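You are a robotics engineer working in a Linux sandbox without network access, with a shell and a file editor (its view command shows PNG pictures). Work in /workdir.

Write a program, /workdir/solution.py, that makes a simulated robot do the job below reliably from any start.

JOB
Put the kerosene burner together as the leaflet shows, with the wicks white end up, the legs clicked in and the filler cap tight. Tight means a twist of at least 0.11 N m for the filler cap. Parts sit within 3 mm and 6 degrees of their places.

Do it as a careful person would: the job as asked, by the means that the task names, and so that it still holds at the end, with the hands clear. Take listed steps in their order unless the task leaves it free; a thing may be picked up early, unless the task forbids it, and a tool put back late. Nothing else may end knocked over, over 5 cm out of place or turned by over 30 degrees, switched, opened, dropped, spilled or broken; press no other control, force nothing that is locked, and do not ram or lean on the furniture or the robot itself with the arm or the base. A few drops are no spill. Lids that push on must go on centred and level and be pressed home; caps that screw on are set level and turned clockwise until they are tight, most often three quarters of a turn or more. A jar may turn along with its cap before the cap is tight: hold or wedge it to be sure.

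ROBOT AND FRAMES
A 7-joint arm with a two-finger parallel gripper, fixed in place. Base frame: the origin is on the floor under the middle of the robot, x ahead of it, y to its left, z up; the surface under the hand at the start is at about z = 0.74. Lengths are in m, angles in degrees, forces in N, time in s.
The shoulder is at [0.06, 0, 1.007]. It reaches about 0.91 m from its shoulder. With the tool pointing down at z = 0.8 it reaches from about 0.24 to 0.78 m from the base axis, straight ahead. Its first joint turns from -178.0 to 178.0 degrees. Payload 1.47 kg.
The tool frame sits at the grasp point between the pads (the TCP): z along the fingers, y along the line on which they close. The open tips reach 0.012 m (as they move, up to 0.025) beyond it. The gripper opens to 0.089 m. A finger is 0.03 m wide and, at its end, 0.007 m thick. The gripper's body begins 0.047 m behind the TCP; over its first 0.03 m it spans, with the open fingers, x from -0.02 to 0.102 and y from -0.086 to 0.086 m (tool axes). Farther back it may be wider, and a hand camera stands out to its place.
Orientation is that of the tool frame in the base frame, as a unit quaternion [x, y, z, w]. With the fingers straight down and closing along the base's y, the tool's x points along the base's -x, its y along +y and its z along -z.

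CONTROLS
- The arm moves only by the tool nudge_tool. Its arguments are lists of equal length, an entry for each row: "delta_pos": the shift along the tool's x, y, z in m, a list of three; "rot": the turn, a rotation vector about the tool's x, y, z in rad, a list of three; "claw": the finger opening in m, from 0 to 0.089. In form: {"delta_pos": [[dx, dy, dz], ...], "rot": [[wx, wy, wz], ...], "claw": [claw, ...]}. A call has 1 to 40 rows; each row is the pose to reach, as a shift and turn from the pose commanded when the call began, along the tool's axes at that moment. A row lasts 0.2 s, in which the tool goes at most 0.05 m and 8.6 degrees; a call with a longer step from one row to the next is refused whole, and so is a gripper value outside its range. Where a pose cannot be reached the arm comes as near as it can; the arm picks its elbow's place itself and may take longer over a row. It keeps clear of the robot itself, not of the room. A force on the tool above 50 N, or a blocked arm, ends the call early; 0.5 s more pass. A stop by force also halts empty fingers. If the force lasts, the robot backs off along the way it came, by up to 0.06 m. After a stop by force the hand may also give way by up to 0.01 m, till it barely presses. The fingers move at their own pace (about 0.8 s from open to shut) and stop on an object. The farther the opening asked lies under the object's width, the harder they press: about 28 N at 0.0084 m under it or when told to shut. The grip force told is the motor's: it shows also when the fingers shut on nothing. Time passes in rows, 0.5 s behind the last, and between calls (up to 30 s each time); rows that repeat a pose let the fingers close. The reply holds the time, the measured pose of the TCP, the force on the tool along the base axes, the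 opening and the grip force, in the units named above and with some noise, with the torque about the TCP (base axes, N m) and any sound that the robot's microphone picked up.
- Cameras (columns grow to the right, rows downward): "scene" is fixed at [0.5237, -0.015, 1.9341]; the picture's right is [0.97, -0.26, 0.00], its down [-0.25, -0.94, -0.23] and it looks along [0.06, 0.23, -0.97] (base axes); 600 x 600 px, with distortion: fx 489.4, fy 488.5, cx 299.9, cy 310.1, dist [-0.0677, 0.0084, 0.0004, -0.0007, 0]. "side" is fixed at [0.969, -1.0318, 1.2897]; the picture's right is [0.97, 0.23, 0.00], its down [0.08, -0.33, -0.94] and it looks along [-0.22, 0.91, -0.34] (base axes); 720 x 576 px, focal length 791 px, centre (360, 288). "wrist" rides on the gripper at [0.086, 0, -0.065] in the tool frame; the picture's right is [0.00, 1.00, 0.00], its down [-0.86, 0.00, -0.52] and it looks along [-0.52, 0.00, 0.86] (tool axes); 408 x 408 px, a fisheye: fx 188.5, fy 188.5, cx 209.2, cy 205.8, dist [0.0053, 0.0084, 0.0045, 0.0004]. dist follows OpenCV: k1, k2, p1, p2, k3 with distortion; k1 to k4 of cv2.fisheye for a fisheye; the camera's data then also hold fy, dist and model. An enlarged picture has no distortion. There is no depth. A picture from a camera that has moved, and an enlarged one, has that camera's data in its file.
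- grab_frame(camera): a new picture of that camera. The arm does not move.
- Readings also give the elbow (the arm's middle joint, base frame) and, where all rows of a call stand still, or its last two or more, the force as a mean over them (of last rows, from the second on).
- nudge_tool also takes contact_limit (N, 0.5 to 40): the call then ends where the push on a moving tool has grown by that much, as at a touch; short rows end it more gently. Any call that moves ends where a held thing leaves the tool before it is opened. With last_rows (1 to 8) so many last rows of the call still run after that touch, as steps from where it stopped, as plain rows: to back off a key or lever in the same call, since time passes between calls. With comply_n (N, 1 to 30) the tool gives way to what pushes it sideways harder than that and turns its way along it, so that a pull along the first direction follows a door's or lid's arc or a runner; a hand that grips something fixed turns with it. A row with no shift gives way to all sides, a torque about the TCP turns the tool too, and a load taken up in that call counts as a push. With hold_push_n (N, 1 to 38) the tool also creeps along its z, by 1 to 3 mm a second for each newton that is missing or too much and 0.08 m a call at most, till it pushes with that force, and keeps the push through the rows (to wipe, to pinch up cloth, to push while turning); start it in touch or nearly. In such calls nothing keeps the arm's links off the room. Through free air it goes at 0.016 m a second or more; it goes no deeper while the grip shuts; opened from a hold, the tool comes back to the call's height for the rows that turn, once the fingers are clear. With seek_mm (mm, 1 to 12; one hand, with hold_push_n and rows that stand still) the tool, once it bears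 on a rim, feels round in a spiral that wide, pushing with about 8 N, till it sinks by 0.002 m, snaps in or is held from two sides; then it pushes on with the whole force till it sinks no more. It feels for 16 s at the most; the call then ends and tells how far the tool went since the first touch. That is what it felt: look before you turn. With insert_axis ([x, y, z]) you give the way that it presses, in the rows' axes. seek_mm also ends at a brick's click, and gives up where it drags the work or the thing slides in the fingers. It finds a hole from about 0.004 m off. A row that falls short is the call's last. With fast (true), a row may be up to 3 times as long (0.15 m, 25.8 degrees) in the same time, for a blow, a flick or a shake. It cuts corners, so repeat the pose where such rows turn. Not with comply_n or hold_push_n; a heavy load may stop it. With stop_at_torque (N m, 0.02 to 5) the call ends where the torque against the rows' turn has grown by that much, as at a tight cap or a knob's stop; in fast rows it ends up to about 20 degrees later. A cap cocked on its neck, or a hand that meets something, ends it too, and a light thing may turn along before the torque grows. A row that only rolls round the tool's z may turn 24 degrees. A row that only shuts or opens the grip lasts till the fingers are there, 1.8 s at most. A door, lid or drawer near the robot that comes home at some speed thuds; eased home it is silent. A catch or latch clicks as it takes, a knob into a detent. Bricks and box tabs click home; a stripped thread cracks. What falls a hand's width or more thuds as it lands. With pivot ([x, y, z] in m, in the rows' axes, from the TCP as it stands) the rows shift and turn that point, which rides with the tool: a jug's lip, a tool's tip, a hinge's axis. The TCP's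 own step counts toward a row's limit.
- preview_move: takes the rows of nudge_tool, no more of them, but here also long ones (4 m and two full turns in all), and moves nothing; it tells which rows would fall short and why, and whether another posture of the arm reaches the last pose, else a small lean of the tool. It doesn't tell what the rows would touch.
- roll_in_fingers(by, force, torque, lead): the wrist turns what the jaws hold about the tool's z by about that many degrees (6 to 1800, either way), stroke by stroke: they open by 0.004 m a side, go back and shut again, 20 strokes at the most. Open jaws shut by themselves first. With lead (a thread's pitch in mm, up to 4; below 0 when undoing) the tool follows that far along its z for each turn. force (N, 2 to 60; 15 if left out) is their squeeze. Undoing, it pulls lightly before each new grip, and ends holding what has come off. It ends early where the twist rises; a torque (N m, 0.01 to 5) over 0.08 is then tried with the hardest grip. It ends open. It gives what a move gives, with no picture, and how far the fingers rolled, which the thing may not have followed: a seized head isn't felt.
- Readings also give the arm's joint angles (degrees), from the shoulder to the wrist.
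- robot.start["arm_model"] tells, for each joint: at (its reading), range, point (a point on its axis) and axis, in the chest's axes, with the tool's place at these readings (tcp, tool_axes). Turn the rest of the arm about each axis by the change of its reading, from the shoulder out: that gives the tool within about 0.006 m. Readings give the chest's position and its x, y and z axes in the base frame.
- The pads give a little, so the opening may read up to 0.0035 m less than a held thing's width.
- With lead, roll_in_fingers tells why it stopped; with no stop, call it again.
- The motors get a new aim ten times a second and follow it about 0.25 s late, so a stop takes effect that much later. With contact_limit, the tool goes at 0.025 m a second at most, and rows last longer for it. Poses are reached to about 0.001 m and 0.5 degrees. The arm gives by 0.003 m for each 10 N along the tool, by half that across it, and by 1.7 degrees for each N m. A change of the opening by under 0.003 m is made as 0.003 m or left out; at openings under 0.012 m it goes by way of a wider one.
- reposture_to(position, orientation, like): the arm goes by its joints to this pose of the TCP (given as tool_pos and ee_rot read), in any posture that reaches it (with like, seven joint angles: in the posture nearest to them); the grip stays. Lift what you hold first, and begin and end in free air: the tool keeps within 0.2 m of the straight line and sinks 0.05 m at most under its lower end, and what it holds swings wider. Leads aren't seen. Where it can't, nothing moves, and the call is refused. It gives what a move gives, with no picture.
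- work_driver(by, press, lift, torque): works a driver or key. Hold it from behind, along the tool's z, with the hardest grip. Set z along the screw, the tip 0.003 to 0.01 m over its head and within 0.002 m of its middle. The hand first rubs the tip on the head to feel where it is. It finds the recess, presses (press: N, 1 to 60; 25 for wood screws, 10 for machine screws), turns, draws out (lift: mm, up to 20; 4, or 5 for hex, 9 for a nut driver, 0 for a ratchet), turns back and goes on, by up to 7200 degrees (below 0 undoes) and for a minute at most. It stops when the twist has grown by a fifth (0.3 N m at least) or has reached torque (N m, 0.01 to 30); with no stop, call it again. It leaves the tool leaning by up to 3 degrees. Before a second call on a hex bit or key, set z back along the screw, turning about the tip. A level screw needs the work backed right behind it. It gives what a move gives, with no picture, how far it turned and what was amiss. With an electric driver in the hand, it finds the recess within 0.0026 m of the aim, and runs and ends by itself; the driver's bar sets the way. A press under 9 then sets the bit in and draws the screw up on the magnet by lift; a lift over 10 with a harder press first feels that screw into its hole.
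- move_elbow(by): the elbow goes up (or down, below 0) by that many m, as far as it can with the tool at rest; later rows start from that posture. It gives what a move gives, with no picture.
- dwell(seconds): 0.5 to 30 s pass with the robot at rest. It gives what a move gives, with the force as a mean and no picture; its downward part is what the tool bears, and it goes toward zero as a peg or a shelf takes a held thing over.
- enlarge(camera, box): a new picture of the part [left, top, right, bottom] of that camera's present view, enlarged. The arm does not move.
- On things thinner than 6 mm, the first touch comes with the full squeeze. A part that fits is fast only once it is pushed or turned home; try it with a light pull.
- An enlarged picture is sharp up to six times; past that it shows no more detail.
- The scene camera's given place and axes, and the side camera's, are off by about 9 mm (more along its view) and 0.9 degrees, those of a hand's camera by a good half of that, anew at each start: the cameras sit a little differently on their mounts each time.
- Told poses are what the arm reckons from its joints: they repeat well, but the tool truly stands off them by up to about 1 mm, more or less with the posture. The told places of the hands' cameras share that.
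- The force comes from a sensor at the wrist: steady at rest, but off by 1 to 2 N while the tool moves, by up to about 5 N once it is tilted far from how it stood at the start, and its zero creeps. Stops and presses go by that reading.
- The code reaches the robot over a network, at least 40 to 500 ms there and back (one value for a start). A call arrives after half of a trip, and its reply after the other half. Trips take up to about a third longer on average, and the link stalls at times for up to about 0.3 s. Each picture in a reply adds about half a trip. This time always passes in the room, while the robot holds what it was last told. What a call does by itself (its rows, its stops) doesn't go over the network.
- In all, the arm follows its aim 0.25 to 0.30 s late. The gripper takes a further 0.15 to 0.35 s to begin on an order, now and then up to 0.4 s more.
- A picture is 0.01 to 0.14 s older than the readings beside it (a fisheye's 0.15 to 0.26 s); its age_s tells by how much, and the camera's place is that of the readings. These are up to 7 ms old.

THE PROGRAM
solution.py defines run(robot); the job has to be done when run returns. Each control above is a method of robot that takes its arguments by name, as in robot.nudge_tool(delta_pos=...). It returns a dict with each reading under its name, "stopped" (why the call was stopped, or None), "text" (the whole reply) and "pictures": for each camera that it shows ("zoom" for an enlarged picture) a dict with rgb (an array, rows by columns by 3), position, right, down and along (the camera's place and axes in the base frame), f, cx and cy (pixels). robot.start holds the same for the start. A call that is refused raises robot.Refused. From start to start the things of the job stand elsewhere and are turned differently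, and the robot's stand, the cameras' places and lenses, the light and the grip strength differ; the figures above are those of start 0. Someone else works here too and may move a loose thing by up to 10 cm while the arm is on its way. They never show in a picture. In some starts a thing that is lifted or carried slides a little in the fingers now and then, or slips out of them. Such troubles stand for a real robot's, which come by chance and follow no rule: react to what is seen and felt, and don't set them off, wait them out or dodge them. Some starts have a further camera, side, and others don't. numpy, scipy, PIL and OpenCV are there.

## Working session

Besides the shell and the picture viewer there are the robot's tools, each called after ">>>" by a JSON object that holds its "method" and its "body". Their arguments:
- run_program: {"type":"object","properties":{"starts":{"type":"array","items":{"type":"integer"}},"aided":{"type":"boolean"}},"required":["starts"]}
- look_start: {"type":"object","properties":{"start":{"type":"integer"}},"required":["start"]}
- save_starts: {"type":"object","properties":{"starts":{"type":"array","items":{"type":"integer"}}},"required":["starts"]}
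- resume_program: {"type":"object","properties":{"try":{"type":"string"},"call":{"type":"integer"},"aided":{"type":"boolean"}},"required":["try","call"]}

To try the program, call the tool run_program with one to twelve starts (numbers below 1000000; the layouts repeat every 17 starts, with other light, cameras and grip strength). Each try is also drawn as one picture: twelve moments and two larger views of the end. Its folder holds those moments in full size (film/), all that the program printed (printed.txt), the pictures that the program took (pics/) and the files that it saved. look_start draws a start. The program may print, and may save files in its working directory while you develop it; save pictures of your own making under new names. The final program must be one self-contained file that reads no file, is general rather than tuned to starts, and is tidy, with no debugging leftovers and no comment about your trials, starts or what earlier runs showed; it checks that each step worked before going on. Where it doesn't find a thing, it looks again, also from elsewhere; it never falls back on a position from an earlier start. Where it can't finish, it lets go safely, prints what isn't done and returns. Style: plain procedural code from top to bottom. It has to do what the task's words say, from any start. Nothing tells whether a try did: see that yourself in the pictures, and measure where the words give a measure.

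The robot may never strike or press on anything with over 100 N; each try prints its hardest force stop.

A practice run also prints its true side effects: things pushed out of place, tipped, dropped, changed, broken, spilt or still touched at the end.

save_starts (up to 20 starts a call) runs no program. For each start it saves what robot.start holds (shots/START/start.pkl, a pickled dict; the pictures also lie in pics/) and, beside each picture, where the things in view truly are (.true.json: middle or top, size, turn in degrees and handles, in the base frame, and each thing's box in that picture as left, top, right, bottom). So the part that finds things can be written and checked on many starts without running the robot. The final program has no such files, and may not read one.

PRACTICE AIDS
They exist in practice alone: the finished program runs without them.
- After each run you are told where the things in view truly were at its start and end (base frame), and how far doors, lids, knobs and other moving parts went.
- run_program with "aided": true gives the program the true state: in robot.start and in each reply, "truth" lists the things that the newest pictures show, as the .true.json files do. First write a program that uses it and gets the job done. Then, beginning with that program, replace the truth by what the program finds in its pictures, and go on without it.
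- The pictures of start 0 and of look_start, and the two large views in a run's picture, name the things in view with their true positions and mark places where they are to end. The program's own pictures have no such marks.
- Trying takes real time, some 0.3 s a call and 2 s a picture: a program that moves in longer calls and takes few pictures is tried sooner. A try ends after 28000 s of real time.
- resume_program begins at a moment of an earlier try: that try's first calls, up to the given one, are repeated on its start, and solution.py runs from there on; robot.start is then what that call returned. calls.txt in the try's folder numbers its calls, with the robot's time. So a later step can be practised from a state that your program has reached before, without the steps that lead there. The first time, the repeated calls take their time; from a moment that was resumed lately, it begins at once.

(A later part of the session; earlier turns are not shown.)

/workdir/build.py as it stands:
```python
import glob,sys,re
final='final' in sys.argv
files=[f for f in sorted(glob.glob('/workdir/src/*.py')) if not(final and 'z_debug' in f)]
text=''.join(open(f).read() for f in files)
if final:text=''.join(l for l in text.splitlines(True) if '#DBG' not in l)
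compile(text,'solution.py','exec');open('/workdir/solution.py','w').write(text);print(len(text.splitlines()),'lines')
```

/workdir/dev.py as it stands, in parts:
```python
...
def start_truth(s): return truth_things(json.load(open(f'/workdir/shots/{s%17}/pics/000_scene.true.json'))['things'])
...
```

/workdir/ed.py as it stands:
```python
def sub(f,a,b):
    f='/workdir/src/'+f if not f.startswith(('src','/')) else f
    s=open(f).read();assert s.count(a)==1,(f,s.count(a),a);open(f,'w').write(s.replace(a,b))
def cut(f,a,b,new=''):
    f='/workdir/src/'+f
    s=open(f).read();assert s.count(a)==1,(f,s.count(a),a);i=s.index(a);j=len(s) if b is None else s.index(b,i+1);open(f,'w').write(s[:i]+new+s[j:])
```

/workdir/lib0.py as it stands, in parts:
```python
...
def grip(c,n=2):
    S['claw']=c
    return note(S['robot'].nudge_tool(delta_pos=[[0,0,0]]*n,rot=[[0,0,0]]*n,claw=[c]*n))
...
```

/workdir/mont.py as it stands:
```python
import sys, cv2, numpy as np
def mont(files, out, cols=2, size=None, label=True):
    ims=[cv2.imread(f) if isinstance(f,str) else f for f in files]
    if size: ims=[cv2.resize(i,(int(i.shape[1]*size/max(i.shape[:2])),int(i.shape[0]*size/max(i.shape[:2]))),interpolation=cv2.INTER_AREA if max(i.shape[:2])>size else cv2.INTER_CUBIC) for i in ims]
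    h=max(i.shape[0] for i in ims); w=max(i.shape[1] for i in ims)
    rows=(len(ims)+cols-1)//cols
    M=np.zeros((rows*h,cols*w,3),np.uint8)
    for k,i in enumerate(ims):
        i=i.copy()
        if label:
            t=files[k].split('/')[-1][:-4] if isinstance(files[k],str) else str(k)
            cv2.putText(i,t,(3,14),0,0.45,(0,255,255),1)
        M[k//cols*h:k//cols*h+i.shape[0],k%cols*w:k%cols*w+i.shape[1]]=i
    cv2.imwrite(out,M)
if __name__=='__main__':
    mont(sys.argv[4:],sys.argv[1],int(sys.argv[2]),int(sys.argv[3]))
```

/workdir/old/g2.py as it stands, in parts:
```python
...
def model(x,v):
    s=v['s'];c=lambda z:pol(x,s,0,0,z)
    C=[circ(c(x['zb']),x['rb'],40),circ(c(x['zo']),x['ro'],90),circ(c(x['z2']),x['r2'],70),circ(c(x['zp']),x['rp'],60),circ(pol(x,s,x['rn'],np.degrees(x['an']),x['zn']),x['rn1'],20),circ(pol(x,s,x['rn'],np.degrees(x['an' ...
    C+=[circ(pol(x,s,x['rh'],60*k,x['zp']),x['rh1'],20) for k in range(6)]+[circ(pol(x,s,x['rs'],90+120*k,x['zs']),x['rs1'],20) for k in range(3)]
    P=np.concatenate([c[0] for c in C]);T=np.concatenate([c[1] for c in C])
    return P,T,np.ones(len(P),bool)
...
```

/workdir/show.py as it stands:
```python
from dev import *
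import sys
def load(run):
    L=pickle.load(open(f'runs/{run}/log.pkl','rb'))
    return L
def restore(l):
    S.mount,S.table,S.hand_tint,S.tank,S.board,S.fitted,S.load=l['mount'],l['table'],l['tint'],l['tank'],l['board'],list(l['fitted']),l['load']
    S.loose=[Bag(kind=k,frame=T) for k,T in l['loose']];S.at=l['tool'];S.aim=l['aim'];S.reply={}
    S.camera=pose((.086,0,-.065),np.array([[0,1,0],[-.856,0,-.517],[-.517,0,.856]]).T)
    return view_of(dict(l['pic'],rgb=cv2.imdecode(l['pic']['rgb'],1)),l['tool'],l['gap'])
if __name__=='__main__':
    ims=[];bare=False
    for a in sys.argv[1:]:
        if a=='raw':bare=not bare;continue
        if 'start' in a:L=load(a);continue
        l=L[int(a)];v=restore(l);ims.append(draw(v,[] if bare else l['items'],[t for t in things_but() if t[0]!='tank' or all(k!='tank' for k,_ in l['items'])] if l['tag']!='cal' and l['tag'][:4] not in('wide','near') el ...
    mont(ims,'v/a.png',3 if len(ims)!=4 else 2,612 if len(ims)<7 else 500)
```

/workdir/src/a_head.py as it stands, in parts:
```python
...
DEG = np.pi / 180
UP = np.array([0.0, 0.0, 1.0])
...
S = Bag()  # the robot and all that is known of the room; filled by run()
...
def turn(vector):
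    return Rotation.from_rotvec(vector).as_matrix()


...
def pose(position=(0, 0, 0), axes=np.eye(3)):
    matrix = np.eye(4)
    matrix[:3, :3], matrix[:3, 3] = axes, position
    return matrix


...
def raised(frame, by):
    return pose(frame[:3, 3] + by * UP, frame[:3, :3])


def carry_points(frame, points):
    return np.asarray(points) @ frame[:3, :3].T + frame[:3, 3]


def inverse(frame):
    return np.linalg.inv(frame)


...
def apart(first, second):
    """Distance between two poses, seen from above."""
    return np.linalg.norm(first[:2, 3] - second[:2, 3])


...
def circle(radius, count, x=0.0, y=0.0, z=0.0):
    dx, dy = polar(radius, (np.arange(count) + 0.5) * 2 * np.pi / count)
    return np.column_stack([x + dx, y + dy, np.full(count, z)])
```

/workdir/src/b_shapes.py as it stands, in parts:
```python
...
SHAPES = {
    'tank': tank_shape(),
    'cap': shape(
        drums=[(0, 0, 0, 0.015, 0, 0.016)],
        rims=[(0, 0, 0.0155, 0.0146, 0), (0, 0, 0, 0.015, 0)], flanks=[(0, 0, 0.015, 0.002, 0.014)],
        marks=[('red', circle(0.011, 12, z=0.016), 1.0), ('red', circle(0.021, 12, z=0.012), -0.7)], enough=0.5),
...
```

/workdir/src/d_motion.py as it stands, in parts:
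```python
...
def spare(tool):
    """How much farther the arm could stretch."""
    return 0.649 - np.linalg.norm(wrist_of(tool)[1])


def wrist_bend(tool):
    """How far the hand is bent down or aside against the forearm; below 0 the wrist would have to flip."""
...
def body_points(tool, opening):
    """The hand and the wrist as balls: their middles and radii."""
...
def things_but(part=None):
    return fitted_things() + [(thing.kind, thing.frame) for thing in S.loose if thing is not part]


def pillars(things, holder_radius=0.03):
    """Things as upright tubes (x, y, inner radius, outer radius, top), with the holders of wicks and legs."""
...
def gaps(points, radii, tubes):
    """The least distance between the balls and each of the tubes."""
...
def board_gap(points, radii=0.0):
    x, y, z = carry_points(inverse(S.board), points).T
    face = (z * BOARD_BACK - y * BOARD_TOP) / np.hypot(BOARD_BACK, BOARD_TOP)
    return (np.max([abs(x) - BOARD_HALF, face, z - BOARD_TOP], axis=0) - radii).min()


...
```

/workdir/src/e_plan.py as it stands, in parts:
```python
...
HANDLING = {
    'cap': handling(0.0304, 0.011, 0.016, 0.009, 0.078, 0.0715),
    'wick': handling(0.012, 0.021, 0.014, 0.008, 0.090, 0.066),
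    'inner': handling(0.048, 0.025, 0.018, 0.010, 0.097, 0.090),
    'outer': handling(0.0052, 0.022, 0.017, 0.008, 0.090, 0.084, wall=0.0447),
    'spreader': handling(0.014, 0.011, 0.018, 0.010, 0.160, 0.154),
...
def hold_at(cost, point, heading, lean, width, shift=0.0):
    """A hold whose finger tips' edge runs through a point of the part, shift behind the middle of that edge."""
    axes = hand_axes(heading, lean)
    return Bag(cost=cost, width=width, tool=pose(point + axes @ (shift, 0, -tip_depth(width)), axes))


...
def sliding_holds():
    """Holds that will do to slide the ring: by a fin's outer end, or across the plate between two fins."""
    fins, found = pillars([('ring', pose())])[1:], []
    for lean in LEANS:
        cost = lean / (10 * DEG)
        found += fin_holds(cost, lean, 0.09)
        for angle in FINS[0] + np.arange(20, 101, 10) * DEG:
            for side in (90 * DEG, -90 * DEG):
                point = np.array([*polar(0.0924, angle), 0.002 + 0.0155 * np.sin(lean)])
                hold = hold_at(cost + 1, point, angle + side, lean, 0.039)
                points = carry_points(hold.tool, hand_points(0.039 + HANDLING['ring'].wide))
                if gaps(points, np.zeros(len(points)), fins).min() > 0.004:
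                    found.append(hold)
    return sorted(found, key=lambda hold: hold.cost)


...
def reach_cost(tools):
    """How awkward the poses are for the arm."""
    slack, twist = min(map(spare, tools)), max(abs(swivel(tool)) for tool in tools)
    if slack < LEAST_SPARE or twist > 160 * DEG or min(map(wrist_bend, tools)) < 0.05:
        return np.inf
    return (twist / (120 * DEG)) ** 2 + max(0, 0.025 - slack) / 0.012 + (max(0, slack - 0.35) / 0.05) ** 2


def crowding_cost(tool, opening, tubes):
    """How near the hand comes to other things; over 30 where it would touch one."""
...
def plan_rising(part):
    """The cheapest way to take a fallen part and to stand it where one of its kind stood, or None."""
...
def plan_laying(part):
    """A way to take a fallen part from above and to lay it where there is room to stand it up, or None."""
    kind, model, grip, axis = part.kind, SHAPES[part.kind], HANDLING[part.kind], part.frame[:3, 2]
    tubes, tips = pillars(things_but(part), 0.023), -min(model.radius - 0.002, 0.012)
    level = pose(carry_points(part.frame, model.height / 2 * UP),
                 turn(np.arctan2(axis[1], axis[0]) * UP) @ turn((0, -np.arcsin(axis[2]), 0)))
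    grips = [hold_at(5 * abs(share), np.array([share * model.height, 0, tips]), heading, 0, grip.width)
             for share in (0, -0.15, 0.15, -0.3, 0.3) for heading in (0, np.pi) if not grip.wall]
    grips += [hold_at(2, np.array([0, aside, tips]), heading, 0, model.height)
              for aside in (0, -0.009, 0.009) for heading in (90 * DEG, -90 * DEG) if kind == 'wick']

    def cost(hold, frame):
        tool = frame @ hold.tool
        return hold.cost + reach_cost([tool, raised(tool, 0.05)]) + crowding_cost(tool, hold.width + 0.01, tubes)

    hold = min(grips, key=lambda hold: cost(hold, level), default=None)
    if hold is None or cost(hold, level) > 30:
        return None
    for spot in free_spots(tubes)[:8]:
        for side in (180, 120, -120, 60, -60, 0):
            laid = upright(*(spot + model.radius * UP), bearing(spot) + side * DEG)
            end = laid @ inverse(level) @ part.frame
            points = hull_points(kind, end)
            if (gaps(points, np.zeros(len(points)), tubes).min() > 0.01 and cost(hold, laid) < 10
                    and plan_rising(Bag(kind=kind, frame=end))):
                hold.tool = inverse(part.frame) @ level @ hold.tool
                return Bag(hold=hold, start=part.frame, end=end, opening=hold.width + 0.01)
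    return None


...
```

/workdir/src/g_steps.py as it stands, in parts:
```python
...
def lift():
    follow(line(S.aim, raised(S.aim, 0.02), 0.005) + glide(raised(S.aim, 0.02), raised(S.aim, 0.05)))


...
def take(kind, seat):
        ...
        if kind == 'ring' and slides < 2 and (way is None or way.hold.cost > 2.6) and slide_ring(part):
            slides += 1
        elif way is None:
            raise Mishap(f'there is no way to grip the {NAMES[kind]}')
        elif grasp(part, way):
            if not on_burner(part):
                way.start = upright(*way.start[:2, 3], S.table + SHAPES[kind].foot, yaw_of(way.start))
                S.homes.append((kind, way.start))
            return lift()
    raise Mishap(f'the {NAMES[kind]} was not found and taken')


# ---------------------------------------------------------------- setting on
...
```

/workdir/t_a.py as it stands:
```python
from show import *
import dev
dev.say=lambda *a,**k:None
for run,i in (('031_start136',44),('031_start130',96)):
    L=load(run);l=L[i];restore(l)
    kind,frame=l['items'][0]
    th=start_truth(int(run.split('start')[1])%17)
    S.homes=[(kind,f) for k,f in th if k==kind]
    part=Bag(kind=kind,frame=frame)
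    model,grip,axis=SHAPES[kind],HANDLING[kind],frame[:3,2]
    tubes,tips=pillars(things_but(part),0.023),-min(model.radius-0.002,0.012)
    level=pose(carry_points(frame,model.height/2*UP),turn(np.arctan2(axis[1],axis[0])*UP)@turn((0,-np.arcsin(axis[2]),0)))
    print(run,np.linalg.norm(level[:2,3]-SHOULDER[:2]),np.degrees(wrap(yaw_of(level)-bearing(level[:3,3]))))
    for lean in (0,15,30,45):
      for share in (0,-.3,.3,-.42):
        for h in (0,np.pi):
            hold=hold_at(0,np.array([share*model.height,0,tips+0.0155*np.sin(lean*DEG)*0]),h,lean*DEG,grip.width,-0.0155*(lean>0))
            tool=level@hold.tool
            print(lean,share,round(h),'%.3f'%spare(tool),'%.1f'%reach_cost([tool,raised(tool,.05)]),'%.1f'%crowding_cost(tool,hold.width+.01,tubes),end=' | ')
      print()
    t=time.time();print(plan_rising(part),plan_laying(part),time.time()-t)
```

```bash
cd /workdir && python3 - <<'E'
from ed import *
sub('e_plan.py','''    grips = [hold_at(5 * abs(share), np.array([share * model.height, 0, tips]), heading, 0, grip.width)
             for share in (0, -0.15, 0.15, -0.3, 0.3) for heading in (0, np.pi) if not grip.wall]
    grips += [hold_at(2, np.array([0, aside, tips]), heading, 0, model.height)
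              for aside in (0, -0.009, 0.009) for heading in (90 * DEG, -90 * DEG) if kind == 'wick']
''','''    grips = []
    for lean, shift in ((0, 0), (15 * DEG, 0.012), (30 * DEG, 0.012)) if not grip.wall else ():
        low, extra = tips + (0.0155 - shift) * np.sin(lean), lean / (8 * DEG)
        grips += [hold_at(extra + 5 * abs(share), (share * model.height, 0, low), heading, lean, grip.width, shift)
                  for share in (0, -0.15, 0.15, -0.3, 0.3, -0.42, 0.42) for heading in (0, np.pi)]
        grips += [hold_at(extra + 2, (0, aside, low), heading, lean, model.height, shift) for heading in ACROSS
                  for aside in ((0,) if lean else (0, -0.009, 0.009)) if kind == 'wick']
'''.replace('ACROSS','(90 * DEG, -90 * DEG)').replace(''' for heading in (90 * DEG, -90 * DEG)
                  for aside in ((0,) if lean else (0, -0.009, 0.009)) if kind == 'wick']''','''
                  for aside in ((0,) if lean else (0, -0.009, 0.009)) for heading in (90 * DEG, -90 * DEG)
                  if kind == 'wick']'''))
sub('g_steps.py','''            return lift()
    raise''','''            return lift()
        elif SHAPES[kind].foot:
            S.loose = [thing for thing in S.loose if thing is not part]
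    raise''')
E
python3 t_a.py | grep -v '|' | cut -c1-200; (python3 t_lay.py wick 1 & python3 t_lay.py leg 1; wait)
```

```text
031_start136 0.7568680504861492 101.46088476209458
None None 0.2742116451263428
031_start130 0.5863869415848858 -167.56161472121022
None namespace(hold=namespace(cost=2.1, width=0.0148, tool=array([[-0.   , -0.   ,  1.   , -0.019],
       [-0.   ,  1.   ,  0.   , -0.   ],
       [-1.   ,  0.   ,  0.   ,  0.011],
       [ 0.   ,  0.   ,  0.   ,  1.   ]])), start=array([[ 0.   ,  0.274, -0.962,  0.71 ],
       [ 0.   , -0.962, -0.274,  0.054],
       [-1.   , -0.   , -0.   ,  0.747],
       [ 0.   ,  0.   ,  0.   ,  1.   ]]), end=array([[ 0.   , -0.444, -0.896,  0.669],
       [ 0.   , -0.896,  0.444,  0.336],
       [-1.   , -0.   ,  0.   ,  0.747],
       [ 0.   ,  0.   ,  0.   ,  1.   ]]), opening=0.024800000000000003) 0.5926525592803955
16 [ 0.81 -0.25] gap 34 r 0.79 0.3s; leg {'rise': 65, 'lay': 19, 'none': 1} worst 1.0 s
9 [0.42 0.28] gap 7 r 0.46 0.4s; wick {'rise': 45, 'lay': 39, 'none': 1} worst 16.4 s
```

```bash
cd /workdir && cat > t_a2.py <<'E'
from show import *
import dev
dev.say=lambda *a,**k:None
run,i=('031_start136',44)
L=load(run);l=L[i];restore(l)
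kind,frame=l['items'][0]
th=start_truth(int(run.split('start')[1])%17)
S.homes=[(kind,f) for k,f in th if k==kind]
part=Bag(kind=kind,frame=frame)
model,grip,axis=SHAPES[kind],HANDLING[kind],frame[:3,2]
tubes,tips=pillars(things_but(part),0.023),-min(model.radius-0.002,0.012)
level=pose(carry_points(frame,model.height/2*UP),turn(np.arctan2(axis[1],axis[0])*UP)@turn((0,-np.arcsin(axis[2]),0)))
print(level[:3,3],[(k,f[:2,3]) for k,f in things_but() if apart(f,level)<.2])
for lean in (0,10,15,20,30,45):
    for h in (90*DEG,-90*DEG):
        hold=hold_at(0,(0,0,tips+0.0035*np.sin(lean*DEG)),h,lean*DEG,model.height,.012)
        tool=level@hold.tool
        print(lean,round(h),'%.3f'%spare(tool),'%.1f'%reach_cost([tool,raised(tool,.05)]),'%.1f'%crowding_cost(tool,hold.width+.01,tubes),'%.4f'%(body_points(tool,.065)[0][:,2].min()-S.table),end=' | ')
    print()
E
python3 t_a2.py
```

```text
[0.51  0.609 0.747] [('jacket', array([0.335, 0.654])), ('outer', array([0.568, 0.528]))]
0 2 -0.020 inf 34.2 0.0041 | 0 -2 -0.044 inf 3.7 0.0041 | 
10 2 -0.067 inf 34.4 0.0041 | 10 -2 0.001 inf 34.0 0.0041 | 
15 2 -0.091 inf 3.8 0.0041 | 15 -2 0.022 0.3 34.1 0.0041 | 
20 2 -0.116 inf 3.5 0.0040 | 20 -2 0.042 0.0 34.4 0.0040 | 
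30 2 -0.164 inf 0.5 0.0038 | 30 -2 0.076 0.0 34.4 0.0038 | 
45 2 -0.232 inf 0.1 0.0035 | 45 -2 0.112 inf 34.4 0.0035 | 
```

```bash
cd /workdir && python3 build.py && cat x_lay.py >> solution.py && python3 -c "import ast;ast.parse(open('solution.py').read())"
```

```text
1928 lines
```

>>> {"method": "run_program", "body": {"starts": [130,140,133,135]}}

```text
start 130: the program ran to its end; ended at 1223 s after 475 calls; force stops 0; side effects: ks leg2 on the floor; picture: runs/032_start130/film.png
truly, at the start (base frame, m): kerosene tank middle [0.568, 0.146, 0.788], turned 44.0 degrees; wick tube middle [0.243, 0.248, 0.771], turned -41.0 degrees; wick tube middle [0.275, 0.22, 0.771], turned -41.0 degrees; wick tube middle [0.307, 0.193, 0.771], turned -41.0 degrees; wick tube middle [0.27, 0.28, 0.771], turned -41.0 degrees; wick tube middle [0.302, 0.252, 0.771], turned -41.0 degrees; wick tube middle [0.334, 0.225, 0.771], turned -41.0 degrees; inner flame tube middle [0.333, 0.47, 0.775], turned 136.0 degrees; outer flame tube middle [0.47, 0.351, 0.778], turned 67.0 degrees; burner jacket middle [0.508, 0.546, 0.788], turned 149.0 degrees; flame spreader middle [0.754, -0.264, 0.752], turned 151.0 degrees; pot ring middle [0.857, 0.009, 0.756], turned -27.0 degrees; burner leg middle [0.61, -0.067, 0.813], turned -46.0 degrees; burner leg middle [0.645, -0.103, 0.813], turned -46.0 degrees; burner leg middle [0.68, -0.139, 0.813], turned -46.0 degrees; filler cap middle [0.524, -0.073, 0.748], turned 128.0 degrees
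truly, at the end (base frame, m): kerosene tank middle [0.568, 0.146, 0.788], turned 43.0 degrees; wick tube middle [0.556, 0.182, 0.833], turned -95.0 degrees; wick tube middle [0.59, 0.173, 0.833], turned -12.0 degrees; wick tube middle [0.532, 0.159, 0.833], turned -49.0 degrees; wick tube middle [0.573, 0.115, 0.833], turned -93.0 degrees; wick tube middle [0.539, 0.125, 0.833], turned 33.0 degrees; wick tube middle [0.598, 0.139, 0.833], turned 87.0 degrees; inner flame tube middle [0.333, 0.47, 0.775], turned 136.0 degrees; outer flame tube middle [0.491, 0.417, 0.778], turned 71.0 degrees; burner jacket middle [0.508, 0.546, 0.788], turned 149.0 degrees; flame spreader middle [0.754, -0.264, 0.752], turned 151.0 degrees; pot ring middle [0.857, 0.009, 0.756], turned -27.0 degrees; burner leg middle [0.659, 0.171, 0.869], turned -28.0 degrees; burner leg middle [0.498, 0.219, 0.869], turned -5.0 degrees; burner leg middle [0.565, -0.621, 0.008], turned 143.0 degrees; filler cap middle [0.524, -0.073, 0.748], turned 128.0 degrees
wick: gripped wick 0.0115 27.90 lean 0,MISHAP dropped wick,gripped wick 0.0115 27.60 lean 75,MISSED wick [-1.3  0.6  8.4],MISSED wick [-1.5  1.2  8.8],MISSED wick [-1.6  1.   8.4],MISSED wick [-1.   0.8  8.4],MISSED wick [-1.8  1.2  8.5],MISSED wick [0.1 1.1 8. ],MISHAP the wick was not found and taken,gripped wick 0.0115 27.80 lean 90,gripped wick 0.0115 27.80 lean 35,gripped wick 0.0115 28.40 lean 0
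leg: gripped leg 0.0149 28.10 lean 0,MISHAP dropped leg,MISHAP the burner leg was not found,MISHAP the burner leg was not found,MISHAP the burner leg was not found,MISHAP the burner leg was not found!FAIL

start 140: the program ran to its end; ended at 833 s after 347 calls; force stops 0; side effects: none; picture: runs/032_start140/film.png
truly, at the start (base frame, m): kerosene tank middle [0.387, 0.375, 0.788], turned -37.0 degrees; wick tube middle [0.112, 0.513, 0.771], turned -38.0 degrees; wick tube middle [0.144, 0.487, 0.771], turned -38.0 degrees; wick tube middle [0.177, 0.461, 0.771], turned -38.0 degrees; wick tube middle [0.138, 0.546, 0.771], turned -38.0 degrees; wick tube middle [0.171, 0.52, 0.771], turned -38.0 degrees; wick tube middle [0.203, 0.494, 0.771], turned -38.0 degrees; inner flame tube middle [0.017, 0.59, 0.775], turned -151.0 degrees; outer flame tube middle [0.426, 0.684, 0.778], turned 93.0 degrees; burner jacket middle [0.131, 0.687, 0.788], turned -133.0 degrees; flame spreader middle [0.556, 0.023, 0.752], turned 145.0 degrees; pot ring middle [0.661, 0.205, 0.756], turned -45.0 degrees; burner leg middle [0.419, 0.144, 0.813], turned -38.0 degrees; burner leg middle [0.458, 0.114, 0.813], turned -38.0 degrees; burner leg middle [0.498, 0.083, 0.813], turned -38.0 degrees; filler cap middle [0.743, 0.062, 0.748], turned 85.0 degrees
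truly, at the end (base frame, m): kerosene tank middle [0.387, 0.376, 0.788], turned -37.0 degrees; wick tube middle [0.361, 0.399, 0.833], turned -83.0 degrees; wick tube middle [0.421, 0.392, 0.833], turned -61.0 degrees; wick tube middle [0.417, 0.358, 0.833], turned -90.0 degrees; wick tube middle [0.386, 0.344, 0.833], turned -129.0 degrees; wick tube middle [0.358, 0.365, 0.833], turned -68.0 degrees; wick tube middle [0.393, 0.413, 0.833], turned -157.0 degrees; inner flame tube middle [0.017, 0.59, 0.775], turned -151.0 degrees; outer flame tube middle [0.426, 0.684, 0.778], turned 93.0 degrees; burner jacket middle [0.054, 0.71, 0.788], turned -136.0 degrees; flame spreader middle [0.556, 0.021, 0.752], turned 147.0 degrees; pot ring middle [0.661, 0.205, 0.756], turned -45.0 degrees; burner leg middle [0.448, 0.457, 0.869], turned 6.0 degrees; burner leg middle [0.428, 0.29, 0.869], turned -12.0 degrees; burner leg middle [0.293, 0.39, 0.869], turned 28.0 degrees; filler cap middle [0.743, 0.062, 0.748], turned 85.0 degrees
wick: gripped wick 0.012 28.00 lean 0,MISHAP dropped wick,gripped wick 0.012 27.80 lean 0
leg: gripped leg 0.0148 28.30 lean 0,MISHAP dropped leg,gripped leg 0.0144 28.00 lean 90,gripped leg 0.0144 27.60 lean 90,gripped leg 0.0148 28.50 lean 0

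start 133: the program ran to its end; ended at 614 s after 280 calls; force stops 0; side effects: ks leg2 is still touched; picture: runs/032_start133/film.png
truly, at the start (base frame, m): kerosene tank middle [0.667, 0.152, 0.788], turned -42.0 degrees; wick tube middle [0.354, 0.298, 0.771], turned -43.0 degrees; wick tube middle [0.385, 0.269, 0.771], turned -43.0 degrees; wick tube middle [0.415, 0.24, 0.771], turned -43.0 degrees; wick tube middle [0.383, 0.328, 0.771], turned -43.0 degrees; wick tube middle [0.414, 0.299, 0.771], turned -43.0 degrees; wick tube middle [0.444, 0.27, 0.771], turned -43.0 degrees; inner flame tube middle [0.24, 0.337, 0.775], turned 74.0 degrees; outer flame tube middle [0.722, 0.4, 0.778], turned 178.0 degrees; burner jacket middle [0.494, 0.556, 0.788], turned -6.0 degrees; flame spreader middle [0.875, -0.263, 0.752], turned -98.0 degrees; pot ring middle [0.926, -0.028, 0.756], turned -40.0 degrees; burner leg middle [0.692, -0.092, 0.813], turned -37.0 degrees; burner leg middle [0.732, -0.122, 0.813], turned -37.0 degrees; burner leg middle [0.772, -0.152, 0.813], turned -37.0 degrees; filler cap middle [0.529, 0.026, 0.748], turned -140.0 degrees
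truly, at the end (base frame, m): kerosene tank middle [0.667, 0.151, 0.788], turned -42.0 degrees; wick tube middle [0.696, 0.132, 0.833], turned -131.0 degrees; wick tube middle [0.703, 0.165, 0.833], turned 13.0 degrees; wick tube middle [0.678, 0.188, 0.833], turned -106.0 degrees; wick tube middle [0.645, 0.178, 0.833], turned -71.0 degrees; wick tube middle [0.637, 0.143, 0.833], turned -26.0 degrees; wick tube middle [0.433, 0.321, 0.746], turned 39.0 degrees; inner flame tube middle [0.24, 0.337, 0.775], turned 74.0 degrees; outer flame tube middle [0.722, 0.4, 0.778], turned 178.0 degrees; burner jacket middle [0.494, 0.556, 0.788], turned -6.0 degrees; flame spreader middle [0.875, -0.263, 0.752], turned -98.0 degrees; pot ring middle [0.926, -0.028, 0.756], turned -40.0 degrees; burner leg middle [0.735, 0.227, 0.869], turned -9.0 degrees; burner leg middle [0.7, 0.062, 0.869], turned -26.0 degrees; burner leg middle [0.197, -0.279, 1.048], turned -90.0 degrees; filler cap middle [0.529, 0.026, 0.748], turned -140.0 degrees
wick: gripped wick 0.0119 28.00 lean 0,MISHAP dropped wick,MISHAP there is no way to stand the wick up,MISHAP there is no way to stand the wick up,MISHAP there is no way to stand the wick up,MISHAP there is no way to stand the wick up!FAIL
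leg: gripped leg 0.0148 27.10 lean 10,MISHAP the arm did not get where it was sent,MISHAP the arm did not get where it was sent,MISHAP the arm did not get where it was sent,MISHAP the arm did not get where it was sent,MISHAP the arm did not get where it was sent!FAIL

start 135: the program ran to its end; ended at 834 s after 391 calls; force stops 0; side effects: none; picture: runs/032_start135/film.png
truly, at the start (base frame, m): kerosene tank middle [0.622, 0.096, 0.788], turned -46.0 degrees; wick tube middle [0.352, 0.221, 0.771], turned -54.0 degrees; wick tube middle [0.377, 0.187, 0.771], turned -54.0 degrees; wick tube middle [0.402, 0.153, 0.771], turned -54.0 degrees; wick tube middle [0.386, 0.246, 0.771], turned -54.0 degrees; wick tube middle [0.411, 0.212, 0.771], turned -54.0 degrees; wick tube middle [0.436, 0.178, 0.771], turned -54.0 degrees; inner flame tube middle [0.223, 0.332, 0.775], turned 144.0 degrees; outer flame tube middle [0.468, 0.317, 0.778], turned -113.0 degrees; burner jacket middle [0.515, 0.553, 0.788], turned 65.0 degrees; flame spreader middle [0.856, -0.268, 0.752], turned 64.0 degrees; pot ring middle [0.907, -0.062, 0.756], turned 44.0 degrees; burner leg middle [0.649, -0.125, 0.813], turned -39.0 degrees; burner leg middle [0.688, -0.157, 0.813], turned -39.0 degrees; burner leg middle [0.726, -0.189, 0.813], turned -39.0 degrees; filler cap middle [0.558, -0.101, 0.748], turned 153.0 degrees
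truly, at the end (base frame, m): kerosene tank middle [0.623, 0.095, 0.788], turned -46.0 degrees; wick tube middle [0.649, 0.073, 0.833], turned -139.0 degrees; wick tube middle [0.659, 0.106, 0.833], turned 5.0 degrees; wick tube middle [0.636, 0.132, 0.833], turned -108.0 degrees; wick tube middle [0.602, 0.123, 0.833], turned -78.0 degrees; wick tube middle [0.592, 0.089, 0.833], turned 5.0 degrees; wick tube middle [0.616, 0.065, 0.833], turned -27.0 degrees; inner flame tube middle [0.223, 0.332, 0.775], turned 144.0 degrees; outer flame tube middle [0.468, 0.317, 0.778], turned -113.0 degrees; burner jacket middle [0.515, 0.553, 0.788], turned 65.0 degrees; flame spreader middle [0.856, -0.268, 0.752], turned 64.0 degrees; pot ring middle [0.907, -0.062, 0.756], turned 44.0 degrees; burner leg middle [0.696, 0.165, 0.869], turned -20.0 degrees; burner leg middle [0.648, 0.004, 0.869], turned -27.0 degrees; burner leg middle [0.657, -0.027, 0.748], turned 112.0 degrees; filler cap middle [0.558, -0.101, 0.748], turned 153.0 degrees
wick: gripped wick 0.0115 27.50 lean 0,MISHAP dropped wick,gripped wick 0.0553 27.90 lean 90,gripped wick 0.0115 28.10 lean 35,gripped wick 0.0119 28.00 lean 0
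leg: gripped leg 0.0147 28.10 lean 5,MISHAP dropped leg,MISHAP there is no way to stand the burner leg,MISHAP there is no way to stand the burner leg,MISHAP there is no way to stand the burner leg,MISHAP there is no way to stand the burner leg!FAIL
```

```bash
cd /workdir && grep -n -E "MISHAP|STOPPED|gripped leg|lying2|refused|DROP" runs/032_start133/log.txt | cut -c1-260; echo; grep -n -E "MISHAP|lying2|DROP|rising" runs/032_start135/log.txt | cut -c1-200; echo;  sed -n '/dropped wick/,/not found and taken/p' runs/032_start130/log.txt | cut -c1-150 | head -50
```

```text
61:[316] DROP wick [0.452 0.299 0.74 ]
62:[316] MISHAP dropped wick
75:[361] #39 lying2 wick 0.54 90.00
76:[361] MISHAP there is no way to stand the wick up
89:[403] #44 lying2 wick 0.64 89.99
91:[403] MISHAP there is no way to stand the wick up
104:[443] #49 lying2 wick 0.63 89.99
106:[443] MISHAP there is no way to stand the wick up
119:[488] #54 lying2 wick 0.62 89.99
121:[488] MISHAP there is no way to stand the wick up
126:[508] gripped leg 0.0148 27.90 lean 15
137:[549] gripped leg 0.0148 28.40 lean 10
148:[588] gripped leg 0.0148 27.10 lean 10
149:[596] MISHAP the arm did not get where it was sent
150:[600] MISHAP the arm did not get where it was sent
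151:[604] MISHAP the arm did not get where it was sent
152:[606] MISHAP the arm did not get where it was sent
153:[610] MISHAP the arm did not get where it was sent

70:[322] DROP wick [0.467 0.192 0.739]
71:[322] MISHAP dropped wick
84:[365] #42 lying2 wick 0.42 89.99
85:[365] rising 30 None
86:[365] rising 0.48 [-35, (-63, np.float64(0.252)), (3, np.float64(0.129))]
100:[452] #47 lying2 wick 0.48 89.92
101:[452] rising 0.52 [-35, (-67, np.float64(0.237)), (3, np.float64(0.129))]
143:[648] DROP leg [ 0.75  -0.164  0.739]
144:[648] MISHAP dropped leg
164:[688] #69 lying2 leg 0.47 89.99
165:[688] MISHAP there is no way to stand the burner leg up
179:[731] #74 lying2 leg 0.47 89.99
180:[731] rising 30 None
181:[731] MISHAP there is no way to stand the burner leg up
195:[778] #79 lying2 leg 0.51 90.00
196:[778] rising 30 None
197:[778] MISHAP there is no way to stand the burner leg up
211:[825] #84 lying2 leg 0.47 90.00
212:[825] rising 30 None
213:[825] MISHAP there is no way to stand the burner leg up

[333] MISHAP dropped wick
[338] #35 scene
[338] survey [('spreader', [0.755, -0.262]), ('cap', [0.523, -0.072]), ('ring', [0.857, 0.01]), ('jacket', [0.506, 0.549]), ('outer', [0.468, 0.353]),
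[357]   find outer [0.86, 0.27, 0.28]
[357]   leaning wick 0.00 14.53
[357]   find wick [0.01, 0.03, 0.24]
[357] #36 wide wick
[365]   find outer []
[365]   leaning wick 0.00 26.27
[365]   find wick [0.32, 0.18, 0.35]
[365] #37 wide wick
[365] lying? wick 1.27 [0.441, 0.29]
[371] #38 lying1 wick [0.442, 0.285]
[380] #39 lying2 wick 0.53 89.99
[380] rising 30 None
[380] rising 4.42 [70, (119, np.float64(0.102)), (71, np.float64(0.379))]
[404] gripped wick 0.0115 27.60 lean 75
[404] joints [  29.5   20.4    1.4  127.4   26.1   34.1 -108.8]
[424] #40 down
[428] set down 0 [-0.123  0.192 -0.278] [ 46.5  46.3  -5.8  85.4 -13.8  43.1  74.8]
[443] #41 scene
[443] survey [('spreader', [0.755, -0.262]), ('cap', [0.523, -0.072]), ('ring', [0.857, 0.01]), ('jacket', [0.506, 0.549]), ('outer', [0.485, 0.419]),
[462]   find jacket [0.32, 0.16, 0.16]
[462]   find outer [0.85, 0.36, 0.26]
[462]   leaning wick 0.00 0.00
[462]   find wick [0.09, 0.0, 0.0]
[462] #42 wide wick
[462] lying? wick 1.26 [0.588, 0.407]
[471] #43 lying1 wick [0.588, 0.404]
[482] #44 lying2 wick 0.53 89.99
[482] rising 8.51 [75, (118, np.float64(0.093)), (71, np.float64(0.366))]
[499] MISSED wick [-1.3  0.6  8.4]
[500] lying? wick 1.26 [0.588, 0.407]
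[518] #45 lying1 wick [0.588, 0.404]
[528] #46 lying2 wick 0.56 89.99
[528] rising 8.37 [75, (119, np.float64(0.094)), (71, np.float64(0.366))]
[546] MISSED wick [-1.5  1.2  8.8]
[548] lying? wick 1.26 [0.588, 0.407]
[565] #47 lying1 wick [0.589, 0.404]
[576] #48 lying2 wick 0.58 89.99
[576] rising 8.48 [75, (118, np.float64(0.093)), (71, np.float64(0.366))]
[593] MISSED wick [-1.6  1.   8.4]
[594] lying? wick 1.26 [0.588, 0.407]
[612] #49 lying1 wick [0.588, 0.404]
[622] #50 lying2 wick 0.55 89.99
[622] rising 8.27 [75, (119, np.float64(0.094)), (71, np.float64(0.366))]
[640] MISSED wick [-1.   0.8  8.4]
[642] lying? wick 1.26 [0.588, 0.407]
[659] #51 lying1 wick [0.588, 0.404]
[670] #52 lying2 wick 0.55 89.99
```

```bash
cd /workdir && python3 show.py 032_start130 43 44 032_start133 43 44 032_start135 73 74; cat > t_a3.py <<'E'
from show import *
import dev
L=load('032_start130');l=L[44];restore(l)
kind,frame=l['items'][0]
th=start_truth(130%17)
S.homes=[(kind,f) for k,f in th if k==kind]
part=Bag(kind=kind,frame=frame)
way=plan_rising(part)
tool=way.start@way.hold.tool
print(tool,frame,[(k,f[:2,3]) for k,f in things_but() if apart(f,tool)<.3])
pts,r=body_points(tool,way.opening)
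tubes=pillars(things_but(part));g=gaps(pts,r,tubes);print(np.sort(g)[:4],tubes[g.argmin()],(pts[:,2]-r).min()-S.table,board_gap(pts,r),wrist_bend(tool))
o=[f for k,f in things_but() if k=='outer'][0]
print(carry_points(inverse(tool),circle(.0464,16,*o[:2,3],.816)))
E
python3 t_a3.py; grep -n "nudge" runs/032_start130/calls.txt | sed -n 1,3p
```

```text
[[-0.884  0.404  0.237  0.576]
 [ 0.39   0.915 -0.105  0.409]
 [-0.259 -0.    -0.966  0.77 ]
 [ 0.     0.     0.     1.   ]] [[-0.    -0.404 -0.915  0.615]
 [ 0.    -0.915  0.404  0.392]
 [-1.     0.     0.     0.745]
 [ 0.     0.     0.     1.   ]] [('tank', array([0.564, 0.149])), ('wick', array([0.589, 0.172])), ('wick', array([0.556, 0.182])), ('wick', array([0.531, 0.158])), ('wick', array([0.539, 0.125])), ('wick', array([0.572, 0.115])), ('inner', array([0.33 , 0.473])), ('jacket', array([0.506, 0.549])), ('outer', array([0.487, 0.417]))]
[0.    0.019 0.083 0.091] [0.487 0.417 0.045 0.046 0.816] 0.0018388422364749024 0.22668193266539513 0.7261931742787711
[[ 0.033 -0.002 -0.057]
 [ 0.046  0.01  -0.06 ]
 [ 0.062  0.017 -0.065]
 [ 0.079  0.016 -0.069]
 [ 0.095  0.009 -0.074]
 [ 0.108 -0.004 -0.077]
 [ 0.114 -0.021 -0.078]
 [ 0.113 -0.039 -0.078]
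 [ 0.106 -0.056 -0.076]
 [ 0.094 -0.068 -0.073]
 [ 0.077 -0.075 -0.069]
 [ 0.06  -0.074 -0.064]
 [ 0.044 -0.067 -0.06 ]
 [ 0.032 -0.054 -0.056]
 [ 0.026 -0.037 -0.055]
 [ 0.026 -0.019 -0.055]]
7:7 13.8 s nudge_tool
9:9 18.9 s nudge_tool
11:11 22.5 s nudge_tool
```

View /workdir/v/a.png

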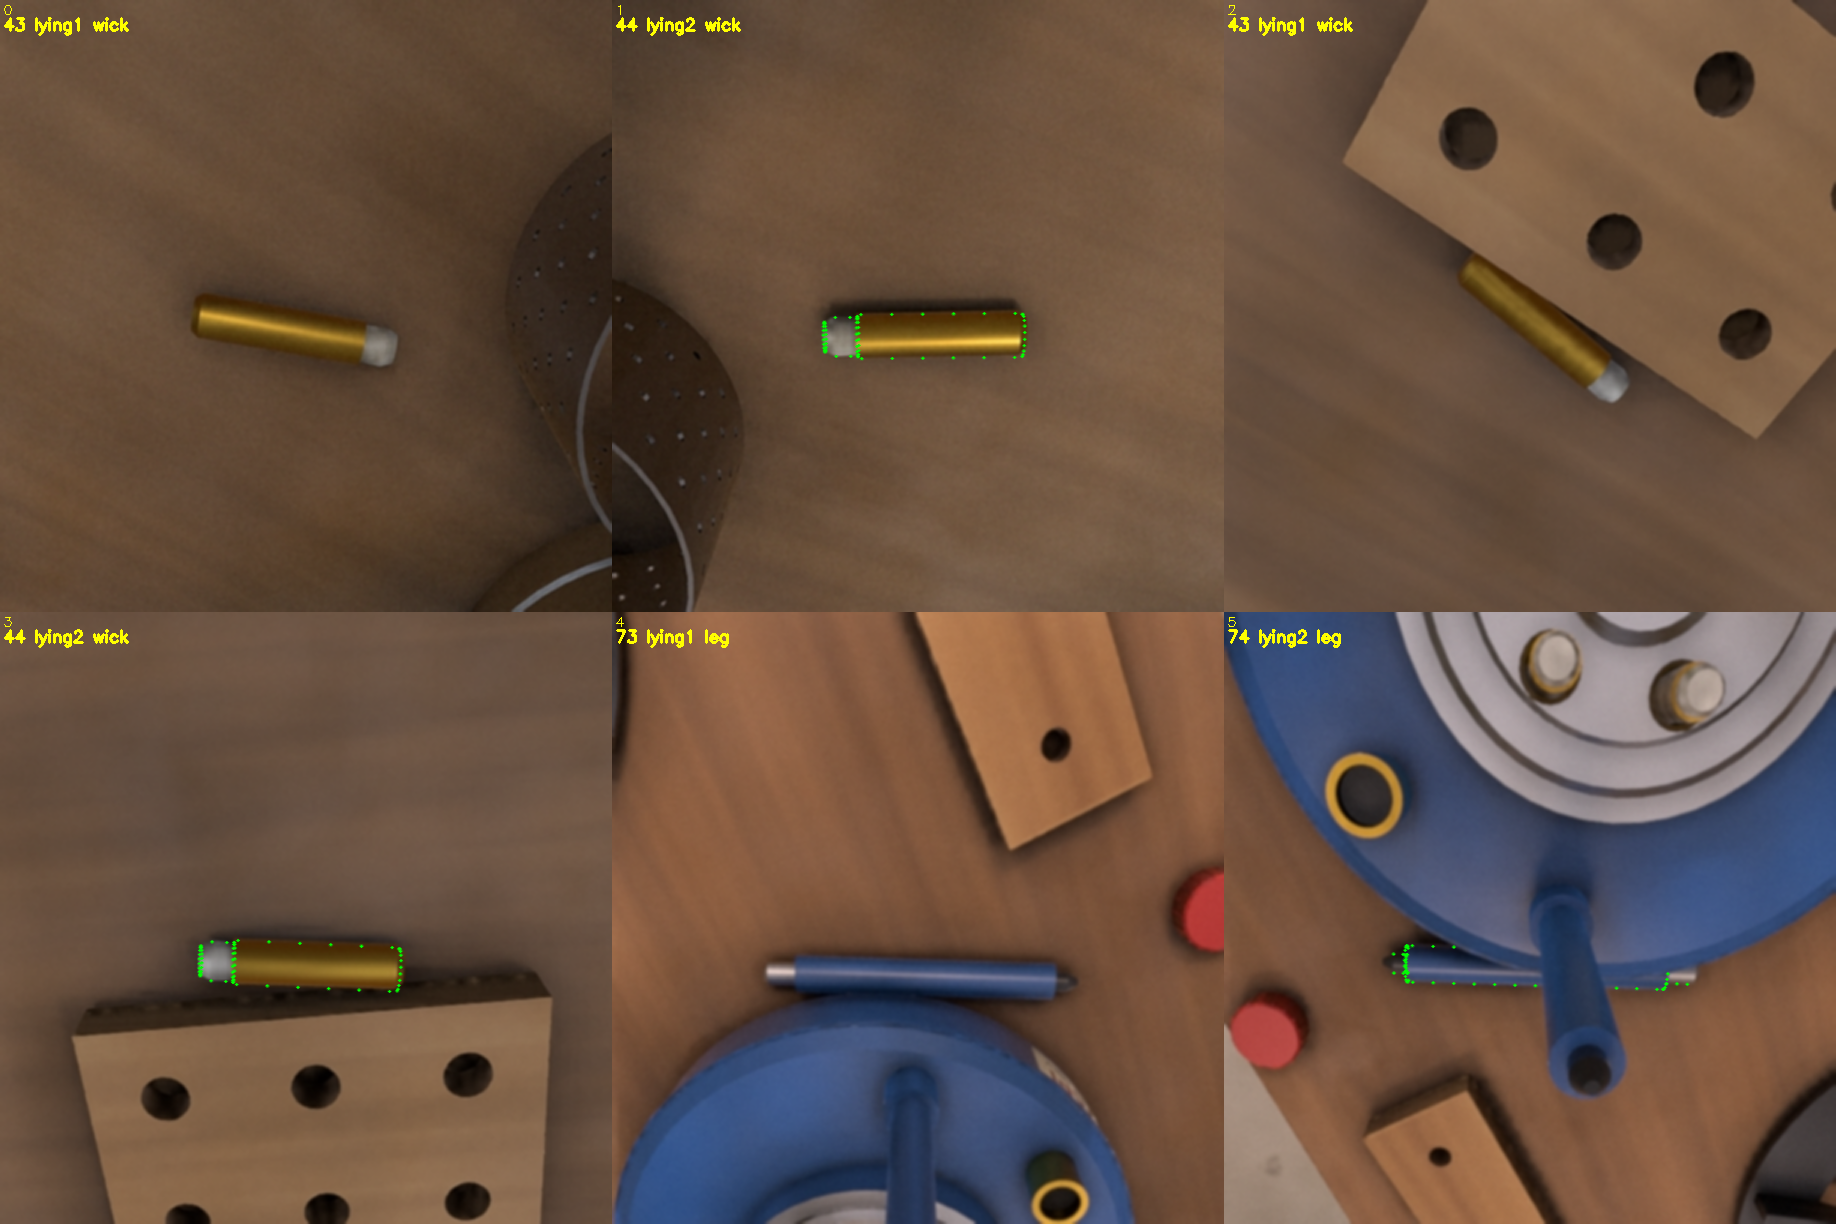

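```bash
cd /workdir && tail -12 runs/032_start133/calls.txt; tail -8 runs/032_start133/log.txt | cut -c1-300; cat runs/032_start133/printed.txt | tail -5 | cut -c1-300; grep -h "STOPPED" runs/0[12]*/log.txt runs/03*/log.txt | sed 's/^\[[0-9]*\] //' | sed 's/[0-9.]\+/N/g' | cut -c1-200 | sort | uniq -c | sort -rn | head; cat t_plan.py
```

```text
269 583.3 s nudge_tool
270 586.9 s nudge_tool
271 588.5 s nudge_tool
272 590.8 s nudge_tool
273 593.5 s nudge_tool
274 596.5 s nudge_tool
275 599.7 s nudge_tool
276 603.6 s nudge_tool
277 606.3 s nudge_tool
278 609.6 s nudge_tool
279 611.3 s nudge_tool
280 613.8 s reposture_to
[578] #63 wide leg
[581] #64 near leg 0.95 [-0.338  0.163  0.048]
[588] gripped leg 0.0148 27.10 lean 10
[596] MISHAP the arm did not get where it was sent
[600] MISHAP the arm did not get where it was sent
[604] MISHAP the arm did not get where it was sent
[606] MISHAP the arm did not get where it was sent
[610] MISHAP the arm did not get where it was sent
wick: gripped wick 0.0119 28.00 lean 0,MISHAP dropped wick,MISHAP there is no way to stand the wick up,MISHAP there is no way to stand the wick up,MISHAP there is no way to stand the wick up,MISHAP there is no way to stand the wick up!FAIL
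leg: gripped leg 0.0148 27.10 lean 10,MISHAP the arm did not get where it was sent,MISHAP the arm did not get where it was sent,MISHAP the arm did not get where it was sent,MISHAP the arm did not get where it was sent,MISHAP the arm did not get where it was sent!FAIL
     23 STOPPED stopped in row N: the held thing left the tool; the commanded pose is now the measured one
      1 STOPPED stopped in row N: it sank and bears again, or is held from two sides; the commanded pose is now the measured one
from dev import *
import sys,os
B=pickle.load(open('boards.pkl','rb'))
def world(s):
    reset();tr=start_truth(s);S.tank=dict(tr)['tank']
    S.board=B[s];S.loose=[Bag(kind=k,frame=T) for k,T in tr if k!='tank'];S.fitted=[];S.load=None
    S.camera=pose((.086,0,-.065),np.array([[0,1,0],[-.856,0,-.517],[-.517,0,.856]]).T)
def L(p):return f'L{np.arccos(-p.hold.tool[2,2])/DEG:.0f}'
if __name__=='__main__':
  for s in map(int,sys.argv[1:]):
    world(s);o=f'{s}:';t0=time.time()
    for kind,seat in seats():
        part=min([p for p in S.loose if p.kind==kind],key=lambda p:np.linalg.norm(p.frame[:2,3]-SHOULDER[:2]))
        p=plan(part,seat)
        if kind=='ring':
            for n in range(2):
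                if p is None or p.hold.cost>2.6:
                    t=time.time();w=plan_slide(part)
                    o+=f' [{p and L(p)} slide '+(f'{L(w)} w{w.hold.width} {apart(w.start,w.end)*1e3:.0f}mm {wrap(yaw_of(w.end)-yaw_of(w.start))/DEG:.0f}deg' if w else 'none')+f' {time.time()-t:.1f}s]'
                    if not w:break
                    part.frame=w.end;p=plan(part,seat)
        if p is None:o+=f' {kind} NONE'
        elif p.hold.cost>0 and kind!='wick':o+=f' {kind[:3]} {L(p)}'
        if in_holder(kind,part.frame):S.emptied.append(part.frame)
        S.loose=[q for q in S.loose if q is not part];S.fitted.append((kind,seat))
    print(o,f'{time.time()-t0:.0f}s')
```

```bash
cd /workdir && cat > solution.py <<'E'
def run(robot):
    print(robot.start['text'][:900])
    for d in ([0,0,0],[0,0,-0.03]):
        r=robot.nudge_tool(delta_pos=[d]*3,rot=[[0,0,0]]*3,claw=[0]*3)
        print('--',r['stopped'],r['text'][:330],r['joint angles'])
    r=robot.reposture_to(position=list(r['tool_pos']),orientation=list(r['ee_rot']),like=list(r['joint angles']))
    print('--',r['stopped'],r['text'][:330],r['joint angles'])
E
```

```text
(no output)
```

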